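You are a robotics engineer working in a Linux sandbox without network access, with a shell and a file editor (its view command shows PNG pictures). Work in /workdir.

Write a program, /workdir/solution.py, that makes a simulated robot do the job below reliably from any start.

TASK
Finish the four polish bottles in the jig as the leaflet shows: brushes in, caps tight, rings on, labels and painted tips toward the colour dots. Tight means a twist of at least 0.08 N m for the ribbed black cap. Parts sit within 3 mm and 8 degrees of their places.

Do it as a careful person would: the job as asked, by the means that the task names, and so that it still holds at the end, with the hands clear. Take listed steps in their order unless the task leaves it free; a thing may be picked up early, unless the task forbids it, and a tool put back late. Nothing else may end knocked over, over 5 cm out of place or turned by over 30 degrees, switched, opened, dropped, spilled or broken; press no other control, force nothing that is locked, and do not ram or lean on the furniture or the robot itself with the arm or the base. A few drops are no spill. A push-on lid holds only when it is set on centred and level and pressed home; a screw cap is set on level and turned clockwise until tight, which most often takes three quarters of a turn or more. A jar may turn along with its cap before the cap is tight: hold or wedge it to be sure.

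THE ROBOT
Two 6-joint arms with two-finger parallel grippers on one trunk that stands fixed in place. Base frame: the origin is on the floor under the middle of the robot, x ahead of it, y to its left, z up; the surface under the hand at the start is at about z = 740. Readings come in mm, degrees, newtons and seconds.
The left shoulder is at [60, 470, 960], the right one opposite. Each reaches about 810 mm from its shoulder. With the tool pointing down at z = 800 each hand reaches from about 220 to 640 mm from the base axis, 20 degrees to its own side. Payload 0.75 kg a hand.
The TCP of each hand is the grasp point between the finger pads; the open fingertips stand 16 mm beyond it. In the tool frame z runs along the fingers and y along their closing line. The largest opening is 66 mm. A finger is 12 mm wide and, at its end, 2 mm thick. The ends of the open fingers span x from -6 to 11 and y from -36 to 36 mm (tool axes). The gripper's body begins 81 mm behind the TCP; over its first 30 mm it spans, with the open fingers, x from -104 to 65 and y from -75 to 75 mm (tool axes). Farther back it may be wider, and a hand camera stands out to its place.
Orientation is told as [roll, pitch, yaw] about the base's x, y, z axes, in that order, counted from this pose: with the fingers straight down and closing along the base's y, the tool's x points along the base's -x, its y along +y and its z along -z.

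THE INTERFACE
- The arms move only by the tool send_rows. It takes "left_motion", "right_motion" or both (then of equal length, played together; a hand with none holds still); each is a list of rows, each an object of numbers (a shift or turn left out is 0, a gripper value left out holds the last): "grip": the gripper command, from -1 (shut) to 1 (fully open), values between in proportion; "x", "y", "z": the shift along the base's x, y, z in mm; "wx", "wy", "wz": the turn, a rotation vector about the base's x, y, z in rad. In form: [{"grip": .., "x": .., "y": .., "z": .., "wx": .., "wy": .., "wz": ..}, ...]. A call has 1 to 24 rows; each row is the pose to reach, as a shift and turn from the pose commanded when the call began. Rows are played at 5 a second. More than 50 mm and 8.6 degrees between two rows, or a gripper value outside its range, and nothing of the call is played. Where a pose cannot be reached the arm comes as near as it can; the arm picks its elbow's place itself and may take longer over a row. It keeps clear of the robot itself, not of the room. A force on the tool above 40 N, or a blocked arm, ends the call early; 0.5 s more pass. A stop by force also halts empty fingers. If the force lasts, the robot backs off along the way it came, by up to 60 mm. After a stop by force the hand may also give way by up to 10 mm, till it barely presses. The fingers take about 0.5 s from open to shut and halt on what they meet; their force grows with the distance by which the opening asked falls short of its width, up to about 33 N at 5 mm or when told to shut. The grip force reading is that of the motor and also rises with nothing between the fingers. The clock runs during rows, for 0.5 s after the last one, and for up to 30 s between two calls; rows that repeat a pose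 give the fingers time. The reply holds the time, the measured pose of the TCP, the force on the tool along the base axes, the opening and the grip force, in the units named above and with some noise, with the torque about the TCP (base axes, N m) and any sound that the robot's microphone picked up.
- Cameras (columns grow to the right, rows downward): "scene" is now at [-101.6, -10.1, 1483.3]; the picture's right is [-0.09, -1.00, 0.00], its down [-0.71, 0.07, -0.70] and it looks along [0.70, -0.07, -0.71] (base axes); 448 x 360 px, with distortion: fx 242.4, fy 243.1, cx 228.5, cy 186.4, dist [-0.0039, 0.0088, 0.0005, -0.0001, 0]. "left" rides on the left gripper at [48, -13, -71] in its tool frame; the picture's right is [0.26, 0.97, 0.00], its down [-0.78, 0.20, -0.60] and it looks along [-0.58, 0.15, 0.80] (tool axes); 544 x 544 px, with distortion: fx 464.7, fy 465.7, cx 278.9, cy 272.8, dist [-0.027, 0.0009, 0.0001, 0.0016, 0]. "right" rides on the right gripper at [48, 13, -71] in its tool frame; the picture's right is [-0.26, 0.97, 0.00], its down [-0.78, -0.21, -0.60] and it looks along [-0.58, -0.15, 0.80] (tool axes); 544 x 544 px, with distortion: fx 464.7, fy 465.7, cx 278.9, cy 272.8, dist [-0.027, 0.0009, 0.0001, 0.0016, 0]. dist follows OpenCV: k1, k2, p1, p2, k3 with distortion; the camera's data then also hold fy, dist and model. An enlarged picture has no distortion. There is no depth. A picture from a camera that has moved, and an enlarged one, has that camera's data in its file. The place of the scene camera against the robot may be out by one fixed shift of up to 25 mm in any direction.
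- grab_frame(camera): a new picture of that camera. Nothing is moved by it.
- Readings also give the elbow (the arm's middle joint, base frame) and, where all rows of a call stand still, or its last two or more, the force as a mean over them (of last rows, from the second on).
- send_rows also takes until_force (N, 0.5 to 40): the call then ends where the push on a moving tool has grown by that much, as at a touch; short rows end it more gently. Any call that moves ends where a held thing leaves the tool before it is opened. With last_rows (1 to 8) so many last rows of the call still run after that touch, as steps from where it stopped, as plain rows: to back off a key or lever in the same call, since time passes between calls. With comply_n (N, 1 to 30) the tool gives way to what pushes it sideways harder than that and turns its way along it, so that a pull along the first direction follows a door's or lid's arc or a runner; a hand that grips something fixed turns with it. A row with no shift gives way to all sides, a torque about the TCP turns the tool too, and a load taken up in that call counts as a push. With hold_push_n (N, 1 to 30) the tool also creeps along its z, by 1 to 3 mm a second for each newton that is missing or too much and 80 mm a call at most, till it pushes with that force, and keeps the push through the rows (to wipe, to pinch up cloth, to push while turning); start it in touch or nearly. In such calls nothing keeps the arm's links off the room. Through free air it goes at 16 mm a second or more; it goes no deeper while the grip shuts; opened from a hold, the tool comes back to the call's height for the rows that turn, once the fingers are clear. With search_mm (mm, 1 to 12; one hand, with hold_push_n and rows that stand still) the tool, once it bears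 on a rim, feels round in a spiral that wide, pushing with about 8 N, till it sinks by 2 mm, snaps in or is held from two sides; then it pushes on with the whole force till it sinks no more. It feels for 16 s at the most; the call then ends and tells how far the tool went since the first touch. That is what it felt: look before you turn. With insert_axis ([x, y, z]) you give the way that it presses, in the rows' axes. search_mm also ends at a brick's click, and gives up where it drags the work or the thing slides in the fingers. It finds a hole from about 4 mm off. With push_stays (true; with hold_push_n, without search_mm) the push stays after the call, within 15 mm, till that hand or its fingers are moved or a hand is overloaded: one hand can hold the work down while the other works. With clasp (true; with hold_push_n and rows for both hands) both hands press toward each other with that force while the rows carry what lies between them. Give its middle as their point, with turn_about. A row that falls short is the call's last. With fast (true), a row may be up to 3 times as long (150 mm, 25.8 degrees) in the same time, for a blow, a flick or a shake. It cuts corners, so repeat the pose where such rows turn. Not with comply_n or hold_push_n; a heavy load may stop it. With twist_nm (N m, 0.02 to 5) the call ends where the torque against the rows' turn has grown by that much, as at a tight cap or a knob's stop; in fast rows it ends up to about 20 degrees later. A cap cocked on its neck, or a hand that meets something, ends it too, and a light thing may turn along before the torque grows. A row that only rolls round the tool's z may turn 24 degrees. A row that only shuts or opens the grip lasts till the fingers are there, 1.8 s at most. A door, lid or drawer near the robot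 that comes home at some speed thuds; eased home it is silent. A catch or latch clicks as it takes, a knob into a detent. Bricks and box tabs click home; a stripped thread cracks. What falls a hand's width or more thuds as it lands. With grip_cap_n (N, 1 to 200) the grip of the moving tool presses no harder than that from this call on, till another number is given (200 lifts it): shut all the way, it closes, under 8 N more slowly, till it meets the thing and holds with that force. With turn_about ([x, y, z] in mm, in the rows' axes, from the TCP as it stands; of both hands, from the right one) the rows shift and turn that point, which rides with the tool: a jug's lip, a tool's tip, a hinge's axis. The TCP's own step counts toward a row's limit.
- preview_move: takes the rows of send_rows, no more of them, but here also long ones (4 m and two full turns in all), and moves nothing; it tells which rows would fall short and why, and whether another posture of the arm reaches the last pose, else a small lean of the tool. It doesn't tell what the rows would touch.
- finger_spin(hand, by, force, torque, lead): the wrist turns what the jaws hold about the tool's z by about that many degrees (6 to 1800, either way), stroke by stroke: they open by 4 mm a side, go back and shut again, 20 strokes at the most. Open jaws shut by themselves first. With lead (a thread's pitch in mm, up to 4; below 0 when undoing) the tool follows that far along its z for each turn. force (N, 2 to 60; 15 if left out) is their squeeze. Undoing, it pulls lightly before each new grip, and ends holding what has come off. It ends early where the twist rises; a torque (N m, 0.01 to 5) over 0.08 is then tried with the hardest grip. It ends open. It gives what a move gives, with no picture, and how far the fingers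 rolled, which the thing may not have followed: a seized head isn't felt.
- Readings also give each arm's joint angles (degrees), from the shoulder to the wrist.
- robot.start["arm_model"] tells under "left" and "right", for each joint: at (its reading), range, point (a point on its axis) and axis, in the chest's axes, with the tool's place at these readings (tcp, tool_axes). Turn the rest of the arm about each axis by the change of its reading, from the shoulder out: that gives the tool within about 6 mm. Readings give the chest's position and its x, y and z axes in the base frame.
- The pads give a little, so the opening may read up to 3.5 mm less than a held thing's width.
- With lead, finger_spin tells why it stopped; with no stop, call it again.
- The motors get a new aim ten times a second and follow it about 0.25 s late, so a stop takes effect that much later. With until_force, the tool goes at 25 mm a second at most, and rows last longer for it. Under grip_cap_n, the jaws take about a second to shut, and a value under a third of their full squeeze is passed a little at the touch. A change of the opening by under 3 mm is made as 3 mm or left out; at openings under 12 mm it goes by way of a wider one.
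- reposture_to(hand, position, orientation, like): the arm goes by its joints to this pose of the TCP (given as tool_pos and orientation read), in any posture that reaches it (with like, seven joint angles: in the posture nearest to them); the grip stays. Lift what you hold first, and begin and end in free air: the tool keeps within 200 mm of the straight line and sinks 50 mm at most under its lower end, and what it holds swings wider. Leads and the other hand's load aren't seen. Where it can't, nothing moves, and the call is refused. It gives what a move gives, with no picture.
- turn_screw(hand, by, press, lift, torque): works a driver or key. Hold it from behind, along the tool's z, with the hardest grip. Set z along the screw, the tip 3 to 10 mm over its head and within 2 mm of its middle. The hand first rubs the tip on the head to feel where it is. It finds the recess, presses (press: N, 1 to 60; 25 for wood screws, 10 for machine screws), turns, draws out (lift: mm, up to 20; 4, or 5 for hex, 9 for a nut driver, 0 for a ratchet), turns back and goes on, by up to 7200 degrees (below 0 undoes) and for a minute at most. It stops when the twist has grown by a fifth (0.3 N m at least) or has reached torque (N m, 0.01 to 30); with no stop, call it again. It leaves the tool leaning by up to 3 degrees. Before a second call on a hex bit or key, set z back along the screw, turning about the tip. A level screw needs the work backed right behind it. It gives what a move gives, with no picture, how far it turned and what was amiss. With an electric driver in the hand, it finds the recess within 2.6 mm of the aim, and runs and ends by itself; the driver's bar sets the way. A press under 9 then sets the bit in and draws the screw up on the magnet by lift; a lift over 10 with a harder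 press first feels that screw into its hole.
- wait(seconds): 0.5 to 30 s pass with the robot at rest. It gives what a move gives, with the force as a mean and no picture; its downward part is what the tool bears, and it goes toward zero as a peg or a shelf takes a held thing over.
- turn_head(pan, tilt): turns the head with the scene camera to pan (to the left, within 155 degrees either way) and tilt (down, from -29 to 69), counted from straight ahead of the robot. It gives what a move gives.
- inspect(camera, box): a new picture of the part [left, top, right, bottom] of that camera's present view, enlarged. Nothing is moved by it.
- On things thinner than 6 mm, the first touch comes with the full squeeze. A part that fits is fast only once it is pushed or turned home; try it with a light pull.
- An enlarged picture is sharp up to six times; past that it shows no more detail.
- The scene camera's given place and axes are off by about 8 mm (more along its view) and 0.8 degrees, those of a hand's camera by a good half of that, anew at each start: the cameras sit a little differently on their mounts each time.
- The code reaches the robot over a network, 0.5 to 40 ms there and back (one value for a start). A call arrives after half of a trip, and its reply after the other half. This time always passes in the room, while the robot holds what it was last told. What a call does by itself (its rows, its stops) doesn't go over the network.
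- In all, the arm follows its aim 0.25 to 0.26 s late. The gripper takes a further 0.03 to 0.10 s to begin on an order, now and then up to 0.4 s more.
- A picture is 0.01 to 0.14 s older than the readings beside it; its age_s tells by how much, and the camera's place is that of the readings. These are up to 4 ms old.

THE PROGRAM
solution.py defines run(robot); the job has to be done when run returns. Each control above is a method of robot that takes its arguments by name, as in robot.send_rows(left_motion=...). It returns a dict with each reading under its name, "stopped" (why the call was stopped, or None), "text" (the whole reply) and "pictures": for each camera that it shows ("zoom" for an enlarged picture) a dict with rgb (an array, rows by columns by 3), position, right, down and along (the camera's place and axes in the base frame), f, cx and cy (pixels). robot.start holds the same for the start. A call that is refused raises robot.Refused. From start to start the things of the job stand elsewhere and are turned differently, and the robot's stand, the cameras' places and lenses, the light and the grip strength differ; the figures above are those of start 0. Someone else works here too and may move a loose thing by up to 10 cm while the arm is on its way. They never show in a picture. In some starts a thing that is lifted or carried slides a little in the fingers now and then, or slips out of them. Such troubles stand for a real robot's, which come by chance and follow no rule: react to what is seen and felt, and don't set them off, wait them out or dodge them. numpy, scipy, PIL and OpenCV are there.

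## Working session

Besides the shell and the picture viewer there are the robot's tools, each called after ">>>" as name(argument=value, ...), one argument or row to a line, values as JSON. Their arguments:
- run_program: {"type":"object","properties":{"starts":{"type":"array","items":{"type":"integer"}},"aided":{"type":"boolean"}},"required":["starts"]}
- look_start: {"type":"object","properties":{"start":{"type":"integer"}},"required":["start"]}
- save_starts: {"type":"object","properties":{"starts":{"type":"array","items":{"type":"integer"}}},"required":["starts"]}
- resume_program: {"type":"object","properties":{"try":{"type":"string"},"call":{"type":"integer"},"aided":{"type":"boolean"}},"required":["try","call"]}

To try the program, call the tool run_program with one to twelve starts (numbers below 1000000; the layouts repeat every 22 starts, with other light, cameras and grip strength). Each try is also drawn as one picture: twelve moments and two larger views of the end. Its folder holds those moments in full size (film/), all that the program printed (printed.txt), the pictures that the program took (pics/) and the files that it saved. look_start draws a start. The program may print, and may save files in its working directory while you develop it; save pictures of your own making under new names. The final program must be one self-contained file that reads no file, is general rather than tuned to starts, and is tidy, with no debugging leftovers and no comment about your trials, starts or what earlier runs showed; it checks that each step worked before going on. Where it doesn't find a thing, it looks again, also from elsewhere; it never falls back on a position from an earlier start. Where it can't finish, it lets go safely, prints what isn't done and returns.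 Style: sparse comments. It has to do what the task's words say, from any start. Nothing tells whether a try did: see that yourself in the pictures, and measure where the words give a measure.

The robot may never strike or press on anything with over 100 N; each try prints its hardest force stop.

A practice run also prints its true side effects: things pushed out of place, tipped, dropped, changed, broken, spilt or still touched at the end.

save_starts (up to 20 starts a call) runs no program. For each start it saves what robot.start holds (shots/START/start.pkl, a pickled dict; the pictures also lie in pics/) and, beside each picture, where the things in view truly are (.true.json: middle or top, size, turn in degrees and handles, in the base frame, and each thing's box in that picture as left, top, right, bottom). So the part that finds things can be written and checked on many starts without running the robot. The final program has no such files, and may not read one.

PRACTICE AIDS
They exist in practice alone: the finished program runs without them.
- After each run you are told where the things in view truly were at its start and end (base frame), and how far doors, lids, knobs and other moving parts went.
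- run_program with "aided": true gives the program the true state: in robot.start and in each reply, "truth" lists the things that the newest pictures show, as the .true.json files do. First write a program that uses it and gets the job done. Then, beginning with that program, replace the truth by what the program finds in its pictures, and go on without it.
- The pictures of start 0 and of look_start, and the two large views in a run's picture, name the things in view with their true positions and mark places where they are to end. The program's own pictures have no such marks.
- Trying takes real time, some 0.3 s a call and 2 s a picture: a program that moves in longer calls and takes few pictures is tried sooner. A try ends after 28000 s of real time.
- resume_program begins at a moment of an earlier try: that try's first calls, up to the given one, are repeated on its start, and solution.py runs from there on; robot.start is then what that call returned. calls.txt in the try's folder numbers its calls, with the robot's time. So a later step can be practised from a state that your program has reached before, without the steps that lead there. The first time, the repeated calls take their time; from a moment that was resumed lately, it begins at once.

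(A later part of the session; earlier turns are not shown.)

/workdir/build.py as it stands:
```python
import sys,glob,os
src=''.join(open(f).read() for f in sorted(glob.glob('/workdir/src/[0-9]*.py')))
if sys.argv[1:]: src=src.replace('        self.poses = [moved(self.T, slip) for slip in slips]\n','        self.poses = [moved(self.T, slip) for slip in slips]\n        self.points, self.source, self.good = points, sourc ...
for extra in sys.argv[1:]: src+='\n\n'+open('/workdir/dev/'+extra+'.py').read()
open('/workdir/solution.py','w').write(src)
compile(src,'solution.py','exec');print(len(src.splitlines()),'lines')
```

```bash
cd /workdir && ls && ls src dev | head -100 && python3 build.py && wc solution.py && awk 'length>120{print FILENAME": "FNR": "length}' solution.py
```

```text
build.py
dev
layouts.txt
lg
ln
m1.png
m2.png
mont.py
pics
runs
shots
sm
solution.py
src
src_c3
src_slow
start0
vw
dev:
a1.py
a2.py
a3.py
a4.py
a5.py
a6.py
a7.py
a8.py
askew.py
b1.py
b2.py
b3.py
back.py
c1.py
c2.py
c3.py
c4.py
c5.py
cal14.pkl
cal19.pkl
cal3.pkl
capstat.py
collect.py
common.py
d1.py
d2.py
d3.py
drift.py
e1.py
e2.py
e3.py
e4.py
ed.py
empty.py
f1.py
farmap.py
final_candidate.py
final_candidate2.py
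final_candidate3.py
fing.py
fulljig.py
give.py
hung.py
hungrun.py
jumps.py
kin.py
log.py
mc.py
mc0.py
mv.py
ok.py
plot.py
probe.py
pulls.py
resume.txt
ringyaw.py
ringyaw2.py
ringyaw3.py
sheet.py
simpull.py
simpush.py
t1.py
t2.py
t3.py
trace.py
track.py
tw.py
twirlable.py
vis0.py
x0.py

src:
00_base.py
10_shapes.py
20_vision.py
25_find.py
30_arm.py
40_space.py
45_grasps.py
47_push.py
50_bench.py
60_job.py
2610 lines
  2610  15658 125105 solution.py
solution.py: 947: 122
solution.py: 1080: 121
```

```bash
cd /workdir && sed -n 1,900p solution.py
```

```text
"""Finish four polish bottles in the jig: bottles, brushes, caps, rings.

Lengths are in mm, angles in degrees, poses are 4 x 4 matrices in the base frame.
"""
import functools
import itertools
import os

for _name in ("OMP_NUM_THREADS", "OPENBLAS_NUM_THREADS"):
    os.environ.setdefault(_name, "1")

import cv2
import numpy as np
from scipy.linalg import block_diag
from scipy.spatial import ConvexHull
from scipy.spatial.transform import Rotation

cv2.setNumThreads(1)

TABLE = 740.0
COLOURS = ("pink", "teal", "purple", "orange")
X, Y, Z = np.eye(3)


class Trouble(Exception):
    """A step did not work and has to be planned again."""


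# ---------------------------------------------------------------- geometry

def norm(v):
    return np.linalg.norm(v, axis=-1)


def unit(v):
    return v / np.maximum(norm(v), 1e-9)[..., None]


def turn(vec):
    return cv2.Rodrigues(np.radians(np.asarray(vec, float)))[0]


def turn_of(R):
    return np.degrees(Rotation.from_matrix(R).as_rotvec())


def angle(a, b):
    return np.degrees(np.arccos(np.clip(np.sum(unit(a) * unit(b), -1), -1, 1)))


def heading(v):
    return np.degrees(np.arctan2(v[..., 1], v[..., 0]))


def wrap(a, period=360):
    return (a + period / 2) % period - period / 2


def pose(p=(0, 0, 0), R=None):
    T = np.eye(4)
    T[:3, 3] = p
    if R is not None:
        T[:3, :3] = R
    return T


def flat(x, y, z, yaw):
    return pose((x, y, z), turn(Z * yaw))


def inv(T):
    return pose(-T[:3, :3].T @ T[:3, 3], T[:3, :3].T)


def apply(T, points):
    return np.asarray(points, float) @ T[:3, :3].T + T[:3, 3]


def shifted(T, d):
    T = T.copy()
    T[..., :3, 3] += d
    return T


def moved(T, step, about=None):
    """T after a shift step[:3] and a turn step[3:] about a point."""
    about = T[:3, 3] if about is None else about
    R = turn(step[3:])
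    return pose(R @ (T[:3, 3] - about) + about + step[:3], R @ T[:3, :3])


def gap(A, B, about=None):
    """The step that takes B to A."""
    about = B[:3, 3] if about is None else about
    D = A @ inv(B)
    return np.r_[apply(D, about) - about, turn_of(D[:3, :3])]


def screws(axes, through, about):
    """Motion of a point for one degree about each axis, as columns."""
    axes = np.asarray(axes, float)
    return np.hstack([np.radians(np.cross(axes, about - np.asarray(through))), axes]).T


def slides(axes):
    axes = np.asarray(axes, float)
    return np.hstack([axes, 0 * axes]).T


def frame_with_z(z, x_hint=X):
    z = unit(np.asarray(z, float))
    x = x_hint - z * (x_hint @ z)
    x = unit(x if norm(x) > 1e-3 else np.cross(Y, z))
    return np.stack([x, np.cross(z, x), z], 1)


def grid(*axes):
    return np.stack(np.meshgrid(*axes, indexing="ij"), -1).reshape(-1, len(axes)).astype(float)


def spread(*sigmas):
    return np.diag(np.square(np.array(sigmas, float)))


# -------------------------------------------------------------- kinematics

DOWN = np.diag([-1.0, 1.0, -1.0])
UPPER_ARM = np.array([59.55, 0.0, 300.0])
FOREARM, HAND = 300.0, 199.7
JOINT_LOW = np.array([-170, -35, 24, -100, 14, -166.0])
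JOINT_HIGH = np.array([170, 67, 170, 100, 119, 166.0])


def chain(q):
    """Tool pose, joint places and joint axes, counted from the shoulder."""
    R1 = turn(Z * q[0])
    R2 = R1 @ turn(Y * q[1])
    R3 = R2 @ turn(Y * q[2])
    R4 = R3 @ turn(Z * q[3])
    R5 = R4 @ turn(Y * q[4])
    R6 = R5 @ turn(Z * q[5])
    elbow = R2 @ UPPER_ARM
    wrist = elbow + FOREARM * R3[:, 2]
    places = np.array([0 * Z, 0 * Z, elbow, wrist, wrist, wrist])
    axes = np.array([Z, R1[:, 1], R1[:, 1], R3[:, 2], R4[:, 1], R5[:, 2]])
    return pose(wrist + HAND * R6[:, 2], R6), places, axes


def joints_for(T):
    """Joint angles for one or many tool poses; NaN where out of reach."""
    R = T[..., :3, :3]
    w = T[..., :3, 3] - HAND * R[..., 2]
    a = norm(UPPER_ARM)
    c = (norm(w) ** 2 - a * a - FOREARM ** 2) / (2 * a * FOREARM)
    bend = np.arccos(np.where(np.abs(c) <= 1, c, np.nan))
    crank = np.arctan2(UPPER_ARM[0], UPPER_ARM[2])
    q0 = np.arctan2(w[..., 1], w[..., 0])
    q1 = (np.arctan2(norm(w[..., :2]), w[..., 2]) - crank
          - np.arctan2(FOREARM * np.sin(bend), a + FOREARM * np.cos(bend)))
    q2 = bend + crank
    c0, s0, c1, s1 = np.cos(q0), np.sin(q0), np.cos(q1 + q2), np.sin(q1 + q2)
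    M = np.stack([np.stack([c0 * c1, s0 * c1, -s1], -1), np.stack([-s0, c0, 0 * c0], -1),
                  np.stack([c0 * s1, s0 * s1, c1], -1)], -2) @ R
    return np.degrees(np.stack([q0, q1, q2, np.arctan2(M[..., 1, 2], M[..., 0, 2]),
                                np.arccos(np.clip(M[..., 2, 2], -1, 1)),
                                np.arctan2(M[..., 2, 1], -M[..., 2, 0])], -1))


def within_limits(q):
    return np.all((q >= JOINT_LOW) & (q <= JOINT_HIGH), -1)


def aim(azimuth, tilt=0.0, roll=0.0):
    """Tool axes that lean from straight down toward an azimuth."""
    return turn(Z * azimuth) @ turn(-Y * tilt) @ DOWN @ turn(Z * roll)


# ------------------------------------------------------------------ shapes

def circle(r, z, n=32, centre=(0, 0)):
    a = np.arange(n) * 2 * np.pi / n
    return np.stack([centre[0] + r * np.cos(a), centre[1] + r * np.sin(a), np.full(n, float(z))], 1)


def lathe(*profile):
    return np.vstack([circle(r, z) for r, z in profile])


def block(xs, ys, zs, rounding=0.0):
    if not rounding:
        return grid(xs, ys, zs)
    lats = np.radians([0, 30, 60, 90])
    ball = np.vstack([circle(np.cos(a), np.sin(a), 16)[:5] for a in lats])
    sides = grid(*[(-1, 1)] * 3)
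    cores = grid(xs, ys, zs) - rounding * sides
    return np.unique(np.round(cores[:, None] + rounding * ball * sides[:, None], 3).reshape(-1, 3), axis=0)


def skin(xs, ys, zs, step):
    points = grid(*[np.linspace(a, b, int((b - a) / step) + 2) for a, b in (xs, ys, zs)])
    return points[np.any((points == points.min(0)) | (points == points.max(0)), 1)]


FACETS = unit(np.vstack([circle(1, 0, 16), circle(1, 1, 8), circle(1, -1, 8), Z, -Z]))


class Solid:
    """A convex piece: its corner points, its bounding planes and its tone. A rooted one has no underside."""

    def __init__(self, points, tone=None, traced=True, rooted=False):
        self.points, self.tone, self.traced = np.asarray(points, float), tone, traced
        own = ConvexHull(self.points).equations[:, :3] if len(points) <= 16 else np.zeros((0, 3))
        self.normals = np.unique(np.round(np.vstack([own, FACETS]), 4), axis=0)
        self.normals = self.normals[(self.normals[:, 2] > -0.1) | (not rooted)]
        self.extent = (self.points @ self.normals.T).max(0)
        self.centre = (self.points.min(0) + self.points.max(0)) / 2
        self.radius = norm(self.points - self.centre).max()

    def distance(self, points):
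        return (points @ self.normals.T - self.extent).max(-1)

    def surface(self, step=5.0):
        """Points spread over its faces."""
        middle = self.points.mean(0)
        rays = skin(*zip(self.points.min(0), self.points.max(0)), step) - middle
        slope = np.maximum(rays @ self.normals.T, 1e-9)
        return middle + rays * ((self.extent - middle @ self.normals.T) / slope).min(1)[:, None]

    def entry(self, origin, rays, grow=0.0):
        """How far along each ray it enters the solid; infinite if it misses."""
        slope = rays @ self.normals.T
        at = (self.extent + grow - origin @ self.normals.T) / np.where(np.abs(slope) < 1e-9, 1e-9, slope)
        enter = np.where(slope < 0, at, 0).max(-1)
        return np.where(enter < np.where(slope >= 0, at, np.inf).min(-1), enter, np.inf)


class Mark:
    """A closed line on a face, with the tone to its left; a bore's rim shows only through its window."""

    def __init__(self, points, facing=Z, tone=None, step=2.0, window=None):
        points = np.asarray(points, float)
        sides = np.roll(points, -1, 0) - points
        counts = np.maximum(1, np.round(norm(sides) / step)).astype(int)
        self.points = np.vstack([p + s * ((np.arange(n) + 0.5) / n)[:, None]
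                                 for p, s, n in zip(points, sides, counts)])
        self.along = np.repeat(unit(sides), counts, 0)
        self.facing, self.tone, self.window = np.asarray(facing, float), tone, window


class Shape:
    """Solids and marks, with the attitudes in which the thing may be found."""

    def __init__(self, name, solids, marks=(), step=1.5, attitudes=()):
        self.name, self.solids, self.marks, self.step = name, solids, list(marks), step
        self.attitudes, self.tone = attitudes, solids[0].tone
        self.points = np.vstack([s.points for s in solids])
        self.radius = norm(self.points).max()
        self.surface = np.vstack([solid.surface() for solid in solids]) if len(attitudes) else self.points


class Body:
    """A shape with its pose and the covariance of that pose."""

    def __init__(self, shape, T, cov=None):
        self.shape, self.T = shape, T
        self.cov = spread(5, 5, 5, 5, 5, 5) if cov is None else cov

    @property
    def at(self):
        return self.T[:3, 3]


def square(x, y, a, b, z):
    return [(x - a, y - b, z), (x + a, y - b, z), (x + a, y + b, z), (x - a, y + b, z)]


JIG_TOP = TABLE + 25
POCKET_DEPTH = 16.0
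POCKETS = np.array([((i - 1.5) * 72, 3, 0) for i in range(4)])
BOTTLE_SEATS = POCKETS + Z * (24 - POCKET_DEPTH)
SEATS = {"bottle": 0.0, "brush": 11.4, "cap": 38.0, "ring": 17.0}
DOTS = POCKETS + (-18, -26, 0)
JIG = Shape("jig", [Solid(block((-150, 150), (-33, 33), (-25, 0)), traced=False, rooted=True)],
            [Mark(square(0, 0, 150, 33, 0), step=5)]
            + [Mark(square(x, y, 14.85, 14.85, 0), step=3.3) for x, y, _ in POCKETS]
            + [Mark(circle(6.9, 0, 20, dot), tone=colour) for dot, colour in zip(DOTS, COLOURS)])


def attitudes(*groups):
    return np.array([turn(Z * azimuth) @ turn(Y * tilt) @ turn(Z * spin)
                     for tilts, azimuths, spins in groups for tilt, azimuth, spin in grid(tilts, azimuths, spins)])


def around(step, end=360):
    return np.arange(0, end, step)


BOTTLE_ATTITUDES = attitudes(([0], around(10, 90), [0]), ([90], around(12), [0]),
                             ([22, 48, 70], around(20), [0, 30, 60]))
RING_ATTITUDES = attitudes(([0, 180], around(15), [0]), ([25], around(60), around(20)),
                           ([90], around(20), [16, 164]))
LABEL = np.array([(-10, -14.2, -6.6), (10, -14.2, -6.6), (10, -14.2, 7.4), (-10, -14.2, 7.4)])


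def bottle(colour, labelled=False):
    """The label is on its -y face."""
    solids = [Solid(block((-14, 14), (-14, 14), (-24, 12), 3), colour), Solid(lathe((6.2, 12.5), (6.2, 24)), "white")]
    marks = [Mark(circle(4.2, 24, 16))] + [Mark(LABEL, -Y, "white")] * labelled
    return Shape("bottle", solids, marks, attitudes=BOTTLE_ATTITUDES)


def ring(colour):
    """The painted tip points along -y."""
    edge = ((5.4, -14), (6.3, -16.5), (6.8, -20), (6.5, -29), (5.1, -32.4), (2.7, -35.2), (0.6, -36.6), (0, -14))
    nail = [(side * x, y, 5.4 - 3.4 * (x / 6.8) ** 2) for x, y in edge for side in (-1, 1)]
    marks = [Mark(circle(10.9, z)[::-1], tone=colour, window=(10.9, -z)) for z in (-5, 5)]
    return Shape("ring", [Solid(lathe((14, -5), (14, 5)), colour), Solid(nail, colour)], marks,
                 attitudes=RING_ATTITUDES)


CAP = Shape("cap", [Solid(lathe((9.9, -18), (9.9, 15.4), (8.9, 18)), "black")],
            [Mark(circle(8.9, 18, 16)), Mark(circle(6.6, -18, 16)[::-1], -Z, "black")],
            attitudes=attitudes(([0], [0], [0]), ([90], around(10, 180), [0]), ([68], around(20), [0])))
BRUSH = Shape("brush", [Solid(lathe((4.5, 14.1), (4.5, 25), (3.75, 26)), "white"),
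                        Solid(lathe((6, 12.6), (6, 14.1)), "white"),
                        Solid(lathe((3.7, 12.6), (3.7, 9.6), (1.5, 5.6)), "white"),
                        Solid(lathe((1.5, 5.6), (1.5, -14.4)), "white"),
                        Solid(lathe((1.5, -14.4), (2.4, -22.7), (1.5, -26)), "black")],
              step=1.0, attitudes=attitudes(([85], around(8), [0])))
BRISTLES = Z * -20.5
BOTTLE_BOARD = Shape("board", [Solid(block((-135, 135), (-75, 75), (-8, 0), 1), "wood", rooted=True)], step=6)
BRUSH_BOARD = Shape("board", [Solid(block((-135, 135), (-70, 70), (-8, 0), 1), "wood", rooted=True),
                              Solid(block((-125, 125), (21, 51), (0, 42)), "wood", traced=False)],
                    [Mark(square(0, 36, 125, 15, 42), step=6)], step=6)
RACK_HOLES = np.array([(x, 36, 29.4) for x in (-99, -33, 33, 99)])


def finger(side, opening):
    h = opening / 2
    corners = np.vstack([grid((-1.6, 8.4), (h, h + 1.8), (16,)), grid((-28.6, 28), (h + 7.5,), (-60,)),
                         grid((-25, 23.6), (h + 35.3,), (-60,))])
    return corners * (1, side, 1)


def fingers(opening):
    return Shape("fingers", [Solid(finger(side, opening), "black") for side in (-1, 1)])


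HAND_BODY = np.vstack([skin((-30, 30), (-78, 78), (-105, -78), 24), skin((40, 68), (-27, 27), (-100, -70), 24),
                       skin((-115, -30), (-27, 27), (-145, -100), 30), circle(42, -150, 8), circle(42, -210, 8),
                       grid(range(-108, -40, 13), range(-24, 25, 12), [-90])])


def finger_points(opening):
    points = []
    for side in (-1, 1):
        tip, root = finger(side, opening).reshape(2, 2, 2, 3)
        root = root.swapaxes(0, 1)
        for z in (16, 11, 6, 0, -7, -15, -24, -35, -48, -60):
            back, front = tip + (root - tip) * (16 - z) / 76
            points += [back + (front - back) * k for k in np.linspace(0, 1, 4)]
    return np.vstack(points)


# ------------------------------------------------------------------ vision

def ramp(value, low, high):
    return np.clip((value - low) / (high - low), 0, 1)


def white_balance(rgb):
    """Channel gains that give the plain surroundings one and the same warm grey."""
    pixels = np.float32(rgb[::3, ::3]).reshape(-1, 3)
    top = pixels.max(1)
    plain = pixels[(top > 0.6 * np.percentile(top, 85)) & (pixels.min(1) > 0.7 * top)]
    return np.float32((1, 0.95, 0.93)) / np.median(plain / plain[:, :1], 0)


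class View:
    """An undistorted picture with the pose of its camera."""

    def __init__(self, rgb, f, centre, T, screens=(), slop=1.5):
        self.image = np.float32(rgb) * np.float32(160 / max(np.percentile(rgb[::4, ::4].max(2), 85), 60))
        self.f, self.centre, self.T, self.screens = f, np.array(centre, float), T, list(screens)
        self.size = np.array(rgb.shape[1::-1])
        self.slop, self.tones = slop, {}

    @property
    def eye(self):
        return self.T[:3, 3]

    def renew(self):
        """Takes over what has been learnt about the camera's place since."""
        change = self.camera.place(self.q) @ inv(self.T)
        for body in [self] + self.screens:
            body.T = change @ body.T

    def project(self, points):
        p = (points - self.eye) @ self.T[:3, :3]
        return self.f * p[..., :2] / np.maximum(p[..., 2:], 1.0) + self.centre

    def rays(self, uv):
        uv = np.asarray(uv, float)
< truncated lines 404-610 >
...       anchor, least, most = (POCKETS[slot] + Z * 12, 250, 2000) if slot in filled else (DOTS[slot], 60, 300)
        places = view.on_level(uv, JIG_TOP + anchor[2])
        slant = np.abs(view.rays(uv)[:, 2]) / (view.rays(uv) @ view.T[:3, 2])
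        size = area / view.scale(places) ** 2 / slant
        near = True if guess is None else norm(places - apply(guess, anchor)) < 60
        keep = (size > least) & (size < most) & near
        spots.append([None] + [(slot, pixel, place @ (1, 1j, 0), anchor @ (1, 1j, 0))
                               for pixel, place in zip(uv[keep], places[keep])][:6])
    best = (1, None)
    for choice in itertools.product(*spots):
        if choice.count(None) < (2 if guess is None else 3):
            have, uv, places, anchors = map(np.array, zip(*filter(None, choice)))
            spin, origin = np.linalg.lstsq(np.c_[anchors, np.ones(len(have))], places, rcond=None)[0]
            miss = np.abs(places - origin - spin * anchors).max()
            worth = len(have) - miss / (8 if filled else 4) - 6 * abs(abs(spin) - 1)
            if worth > best[0]:
                best = (worth, flat(origin.real, origin.imag, JIG_TOP, np.angle(spin, deg=True)), have, uv)
    if best[1] is None:
        return None
    _, T, have, uv = best
    if guess is None:
        return T
    T, prior = guess, np.linalg.inv(cov)
    for _ in range(5):
        points = apply(T, DOTS[have])
        J = np.vstack([pixel_motion(view, points, np.tile(n, (len(have), 1)), T[:3, 3]) for n in np.eye(2)])
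        miss = (uv - view.project(points)).T.ravel()
        T = moved(T, np.linalg.solve(J.T @ J + prior, J.T @ miss - prior @ gap(T, guess, T[:3, 3])))
    return T


def spot_board(view, shape, others, last=None):
    """Fits a board to the largest patch of wood; its brushes, or else its last pose, tell which way round it lies."""
    wood = cv2.morphologyEx(np.uint8(view.tone("wood") > 0.5), cv2.MORPH_OPEN, np.ones((5, 5)))
    patches = cv2.findContours(wood, cv2.RETR_EXTERNAL, cv2.CHAIN_APPROX_SIMPLE)[0]
    if not patches:
        return None
    border = view.on_level(max(patches, key=cv2.contourArea)[:, 0], TABLE + 8)
    (x, y), (a, b), yaw = cv2.minAreaRect(np.float32(border[:, :2]))
    cov = spread(20, 20, 8, 1, 1, 5)
    fits = [Fit([view], shape, flat(x, y, TABLE + 8, yaw + 90 * (b > a) + flip), cov, others, 25) for flip in (0, 180)]
    if last:
        best = max(fits, key=lambda fit: fit.T[:3, 0] @ last.T[:3, 0])
    else:
        best = max(fits, key=lambda fit: fit.score + 0.1 * (shape is BRUSH_BOARD) * len(racked_brushes(view, fit.T)))
    return best if best.score > 0.45 else None


def racked_brushes(view, T):
    """The holes of the rack over which a white head shows."""
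    holes = apply(T, RACK_HOLES)
    heads = holes[:, None] + lathe((2.5, 16), (2.5, 22))
    white = [sample(view.tone("white"), view.project(heads + d)).mean(1) for d in grid((-3, 0, 3), (-3, 0, 3), [0])]
    return holes[np.max(white, 0) > 0.5]


def detect_racked(views, at, span, board):
    """The best fit of a brush that hangs in the rack near a point."""
    def fit_at(start, views):
        rack = Body(board.shape, shifted(board.T, start - at))
        return Fit(views, BRUSH, pose(start), spread(5, 5, 1.5, 0.7, 0.7, 1), [rack], 3.5)

    steps = np.linspace(-span, span, span // 3 + 1)
    best = max((fit_at(at + d, views[:1]) for d in grid(steps, steps, [0])), key=lambda fit: fit.score)
    return fit_at(best.T[:3, 3], views)


def floor_at(point, supports):
    for body in supports:
        solid = body.shape.solids[0]
        if solid.distance(np.r_[apply(inv(body.T), point)[:2], solid.centre[2]]) < 0:
            return body.at[2]
    return TABLE


def detect_fallen(views, at, span, others, supports, last):
    """The best fit of a brush that lies near a point with its bristles on a dark speck, or None."""
    view, fits = views[0], []
    for speck in view.blobs("black", 6)[0]:
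        for floor in {TABLE} | {body.at[2] for body in supports}:
            tip = view.on_level(speck, floor + 2.4)
            if norm((tip - at)[:2]) < span + 22 and floor_at(tip, supports) == floor:
                fits += [Fit([view], BRUSH, pose(tip - R @ BRISTLES, R), spread(2, 2, 1, 4, 4, 4), others, 2.5)
                         for R in BRUSH.attitudes]
    starts = [fit.T for fit in sorted(fits, key=lambda fit: -fit.score)[:2]]
    starts += [shifted(T, d) for T in last for d in grid((-4, 0, 4), (-4, 0, 4), [0])]
    fits = [Fit(views, BRUSH, T, spread(4, 4, 2, 6, 6, 6), others, 2.5) for T in starts]
    for fit in fits:
        bristles = apply(fit.T, BRISTLES + np.outer(range(-3, 4), Z))
        dark = max(sample(seen.tone("black"), seen.project(bristles)[None]).mean() for seen in views)
        fit.score = (fit.score + 0.08) * ramp(dark, 0.1, 0.5) * ramp(fit.count, 45, 75)
    return max(fits, key=lambda fit: fit.score, default=None)


def levelled(shape, T, within=10):
    """The pose made exactly upright or lying if it nearly is, else None."""
    R = T[:3, :3]
    axes = {"bottle": (X, -X, Y, -Y, Z), "ring": (Z, -Z), "cap": (Z, -Z, unit(R[2] * (1, 1, 0)))}.get(shape.name, ())
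    for axis in axes:
        tilt = angle(R @ axis, Z)
        if tilt < within and norm(axis) > 0:
            return pose(T[:3, 3], turn(unit(np.cross(R @ axis, Z)) * tilt) @ R)
    return None


def grounded(shape, T, eye, floor):
    """The pose slid along the line of sight till the thing touches that level."""
    ray = T[:3, 3] - eye
    return shifted(T, ray / ray[2] * (floor - apply(T, shape.points)[:, 2].min()))


def at_rest(views, shape, T, others, supports, reach):
    """Fits of a thing that lies level or leans on something, marked down as far as they are unlikely."""
    def nearest(fit):
        filled = apply(fit.T, shape.surface)
        return min([solid.distance(apply(inv(body.T), filled)).min()
                    for body in supports for solid in body.shape.solids], default=9.0)

    level, eye = levelled(shape, T), views[0].eye
    fits = []
    if level is not None:
        for floor in {TABLE} | {body.at[2] for body in supports}:
            guess = grounded(shape, level, eye, floor)
            if any(floor_at(guess[:3, 3] + d, supports) == floor for d in circle(4, 0, 4)):
                fits.append(Fit(views, shape, guess, spread(6, 6, 1, 0.4, 0.4, 10), others, reach + 1))
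    if level is None or angle(level[:3, 2], T[:3, 2]) > 3:
        fit = Fit(views, shape, grounded(shape, T, eye, TABLE), spread(8, 8, 3, 10, 10, 12), others, reach)
        fit = Fit(views, shape, grounded(shape, fit.T, eye, TABLE), spread(6, 6, 1.5, 8, 8, 8), others, 1.5, fit.T)
        fit.score -= 0.03 + 0.07 * ramp(nearest(fit), 2, 5)
        fits.append(fit)
    for fit in fits:
        fit.score -= 0.2 * ramp(-nearest(fit), 2.5, 6) + 0.05 * (shape.name == "ring" and fit.T[2, 2] < 0.5)
    return fits


def proposals(view, shape, at, span, others, count):
    """Poses near a point in which the shape covers the most of its tone."""
    half = int(shape.radius * 1.15 + 2)
    size = 2 * (half + int(span)) + 1
    patch = View(np.zeros((size, size, 3), np.uint8), norm(at - view.eye), (size // 2, size // 2),
                 pose(view.eye, frame_with_z(at - view.eye, view.T[:3, 0])))
    pixels = grid(range(size), range(size))[:, ::-1]
    rays = patch.rays(pixels)
    uv = view.project(view.eye + 100 * rays).reshape(size, size, 2)
    blur = max(0.4 * view.scale(at), 0.3)
    own, white = (sample(cv2.GaussianBlur(view.tone(name), (0, 0), blur), uv) for name in (shape.tone, "white"))
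    if shape.name == "cap":
        own = cv2.morphologyEx(own, cv2.MORPH_CLOSE, np.ones((4, 4)))
    if shape.name == "bottle":
        own = np.maximum(own, white * cv2.morphologyEx(own, cv2.MORPH_CLOSE, np.ones((17, 17))) * 0.6)
    tones = np.full(len(rays), shape.tone, object)
    known = view.shows(uv) & ~hidden(view.eye, view.eye + (patch.f - 8) * rays, view.screens + others,
                                     tones, grow=0.5).reshape(size, size)
    evidence = [np.float32((own - 0.3) * known), np.float32(0.7 * (white - 0.5) * known)]
    found = []
    for R in shape.attitudes:
        T, canvas = pose(at, R), np.zeros((size, size), np.uint8)
        for solid in sorted(shape.solids, key=lambda solid: -norm(apply(T, solid.centre) - view.eye)):
            stamp(canvas, patch.project(apply(T, solid.points)), 1 + (solid.tone != shape.tone))
        rims = [np.float32(patch.project(apply(T, mark.points))) for mark in shape.marks if mark.window]
        if rims:
            area, hole = cv2.intersectConvexConvex(*map(cv2.convexHull, rims))
            if area > 4:
                stamp(canvas, hole, 0)
        canvas = canvas[size // 2 - half:size // 2 + half + 1, size // 2 - half:size // 2 + half + 1]
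        match = sum(cv2.matchTemplate(evidence[i - 1], np.float32(canvas == i), cv2.TM_CCORR)
                    for i in range(1, canvas.max() + 1))
        _, worth, _, corner = cv2.minMaxLoc(match)
        found.append((worth, pose(view.eye + patch.f * patch.rays(np.add(corner, half)), R)))
    chosen = {True: [], False: []}
    for worth, T in sorted(found, key=lambda option: -option[0]):
        steady = levelled(shape, T) is not None
        group = chosen[steady]
        if worth > 50 and len(group) < count and all(differ(shape, T, U) for U in group):
            group.append(T)
    return chosen[True] + chosen[False]


def differ(shape, A, B):
    if norm(A[:3, 3] - B[:3, 3]) > 6:
        return True
    R = A[:3, :3].T @ B[:3, :3]
    spin = abs(wrap(heading(R[:, 0]), 90 if shape.name == "bottle" else 360))
    return R[2, 2] < 0.92 or (spin > 22 and shape.name in ("bottle", "ring"))


def turned_over(T):
    return T @ pose(R=turn(X * 180))


def detect(views, shape, at, span, others, supports, last=()):
    """The best fit of a thing that rests near a point or in one of its last poses, or None."""
    if shape is BRUSH:
        return detect_fallen(views, at, span, others, supports, last)
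    fits = []
    for view in views[:2]:
        for T in proposals(view, shape, at, span, others, 5 if shape.name == "bottle" else 3):
            tries = at_rest([view], shape, T, others, supports, 3.5)
            fits += sorted(tries, key=lambda fit: -fit.score)[:2]
    starts = []
    for fit in sorted(fits, key=lambda fit: -fit.score):
        if fit.score > 0.2 and len(starts) < 6 and all(differ(shape, fit.T, T) for T in starts):
            starts.append(fit.T)
    if shape.name == "cap":
        starts = starts[:3] + [T @ pose(Z * along) for T in starts[:1] for along in (-5, 5)]
        starts += [turned_over(T) for T in starts]
    fits = [fit for T in starts + list(last) for fit in at_rest(views, shape, T, others, supports, 3.0)]
    seats = [body.T @ pose(seat) for body in supports if body.shape is JIG for seat in BOTTLE_SEATS]
    for seat in seats:
        away = norm((seat[:3, 3] - at)[:2]) - span
        if shape.name == "bottle" and away < 10:
            fits.append(Fit(views, shape, seat, spread(4, 4, 2, 1, 1, 3), others, 5))
        if shape.name == "ring" and away < 40:
            seated = [seat @ flat(0, 0, SEATS["ring"], spin) for spin in around(12)]
            fits.append(max((Fit(views, shape, T, spread(3, 3, 3, 3, 3, 12), others) for T in seated),
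                            key=lambda fit: fit.evidence))
    return max(fits, key=lambda fit: fit.score, default=None)


def patch_values(view, image, T, points, facing, others):
    """The picture's values at those points of a face that show, and how squarely it is seen."""
    points = apply(T, points)
    uv = view.project(points)
    shown = view.shows(uv) & ~hidden(view.eye, points, view.screens + others, grow=1.0)
    weight = ramp(unit(view.eye - points.mean(0)) @ T[:3, :3] @ facing, 0.2, 0.45) * ramp(shown.mean(), 0.2, 0.5)
    return (np.median(sample(image, uv[None, shown])), weight) if weight else (0.0, 0.0)


def quarter(T, count):
    return T @ pose(R=turn(Z * 90 * count))


def label_signs(view, T, colour, others):
    """For each side of a bottle: above 0 where the label shows, below 0 where there is none."""
    def values(image, heights):
        points = grid(range(-8, 9, 2), [-14], heights)
        return np.array([patch_values(view, image, quarter(T, k), points, -Y, others) for k in range(4)]).T

    middle, low = range(-4, 6), range(-19, -9)
    (own, weight), (white, _) = values(view.tone(colour), middle), values(view.tone("white"), middle)
    grey, foot = (values(view.smooth.min(2), heights)[0] for heights in (middle, low))
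    paler = (values(view.tone(colour), low)[0] > 0.5) * ramp(grey / (foot + 5), 1.2, 1.45)
    return weight * np.where(own > 0.6, -1, (own < 0.3) * np.maximum(paler, 0.6 * (white > 0.7)))


def bore_signs(view, T, others):
    """For the lower and the upper end of a cap: above 0 where the bore shows, below 0 where it is shut."""
    view.tone("black")
    signs = np.zeros(2)
    for k, end in enumerate((-1, 1)):
        (inner, weight), (rim, seen) = (
            patch_values(view, view.smooth.sum(2), T, lathe(*[(r, 18 * end) for r in radii]), Z * end, others)
            for radii in ((2, 3.5, 5), (7.6, 8.2)))
        signs[k] = min(weight, seen) * (2 * ramp(inner / max(rim, 1), 0.93, 0.8) - 1)
    return signs


# ------------------------------------------------------- cameras and arms

def picture_pose(picture):
    axes = np.array([picture[name] for name in ("right", "down", "along")], float).T
    return pose(picture["position"], Rotation.from_matrix(axes).as_matrix())


class Camera:
    """Subclasses tell where it is, given the errors found so far."""

    def __init__(self, robot, name, sigmas):
        self.robot, self.name, self.sigmas = robot, name, np.array(sigmas, float)
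        self.errors, self.cov = np.zeros(len(sigmas)), np.diag(self.sigmas ** 2)
        self.lens = robot.start["pictures"][name]
        self.size = np.array(self.lens["rgb"].shape[1::-1])
        self.balance, self.q = white_balance(self.lens["rgb"]), None

    def screens(self):
        return []

    def pixel(self, point):
        p = apply(inv(self.place(self.q)), point)
        return self.lens["f"] * p[..., :2] / np.maximum(p[..., 2:], 1) + (self.lens["cx"], self.lens["cy"])

    def look(self, at=None, span=None):
        """The whole view, or the part of it that shows a ball of that radius."""
        corner, size = np.zeros(2), self.size
        if at is not None:
            depth = max(apply(inv(self.place(self.q)), at)[2], 1)
            size = self.size * np.clip(2 * span * self.lens["f"] / depth / self.size.min(), 1 / 6, 1)
            corner = np.clip(self.pixel(at) - size / 2, 0, self.size - size)
        box = [int(v) for v in np.round(np.r_[corner, corner + size])]
        picture = self.robot.inspect(camera=self.name, box=box)["pictures"]["zoom"]
        view = View(picture["rgb"] * self.balance, picture["f"], (picture["cx"], picture["cy"]),
```

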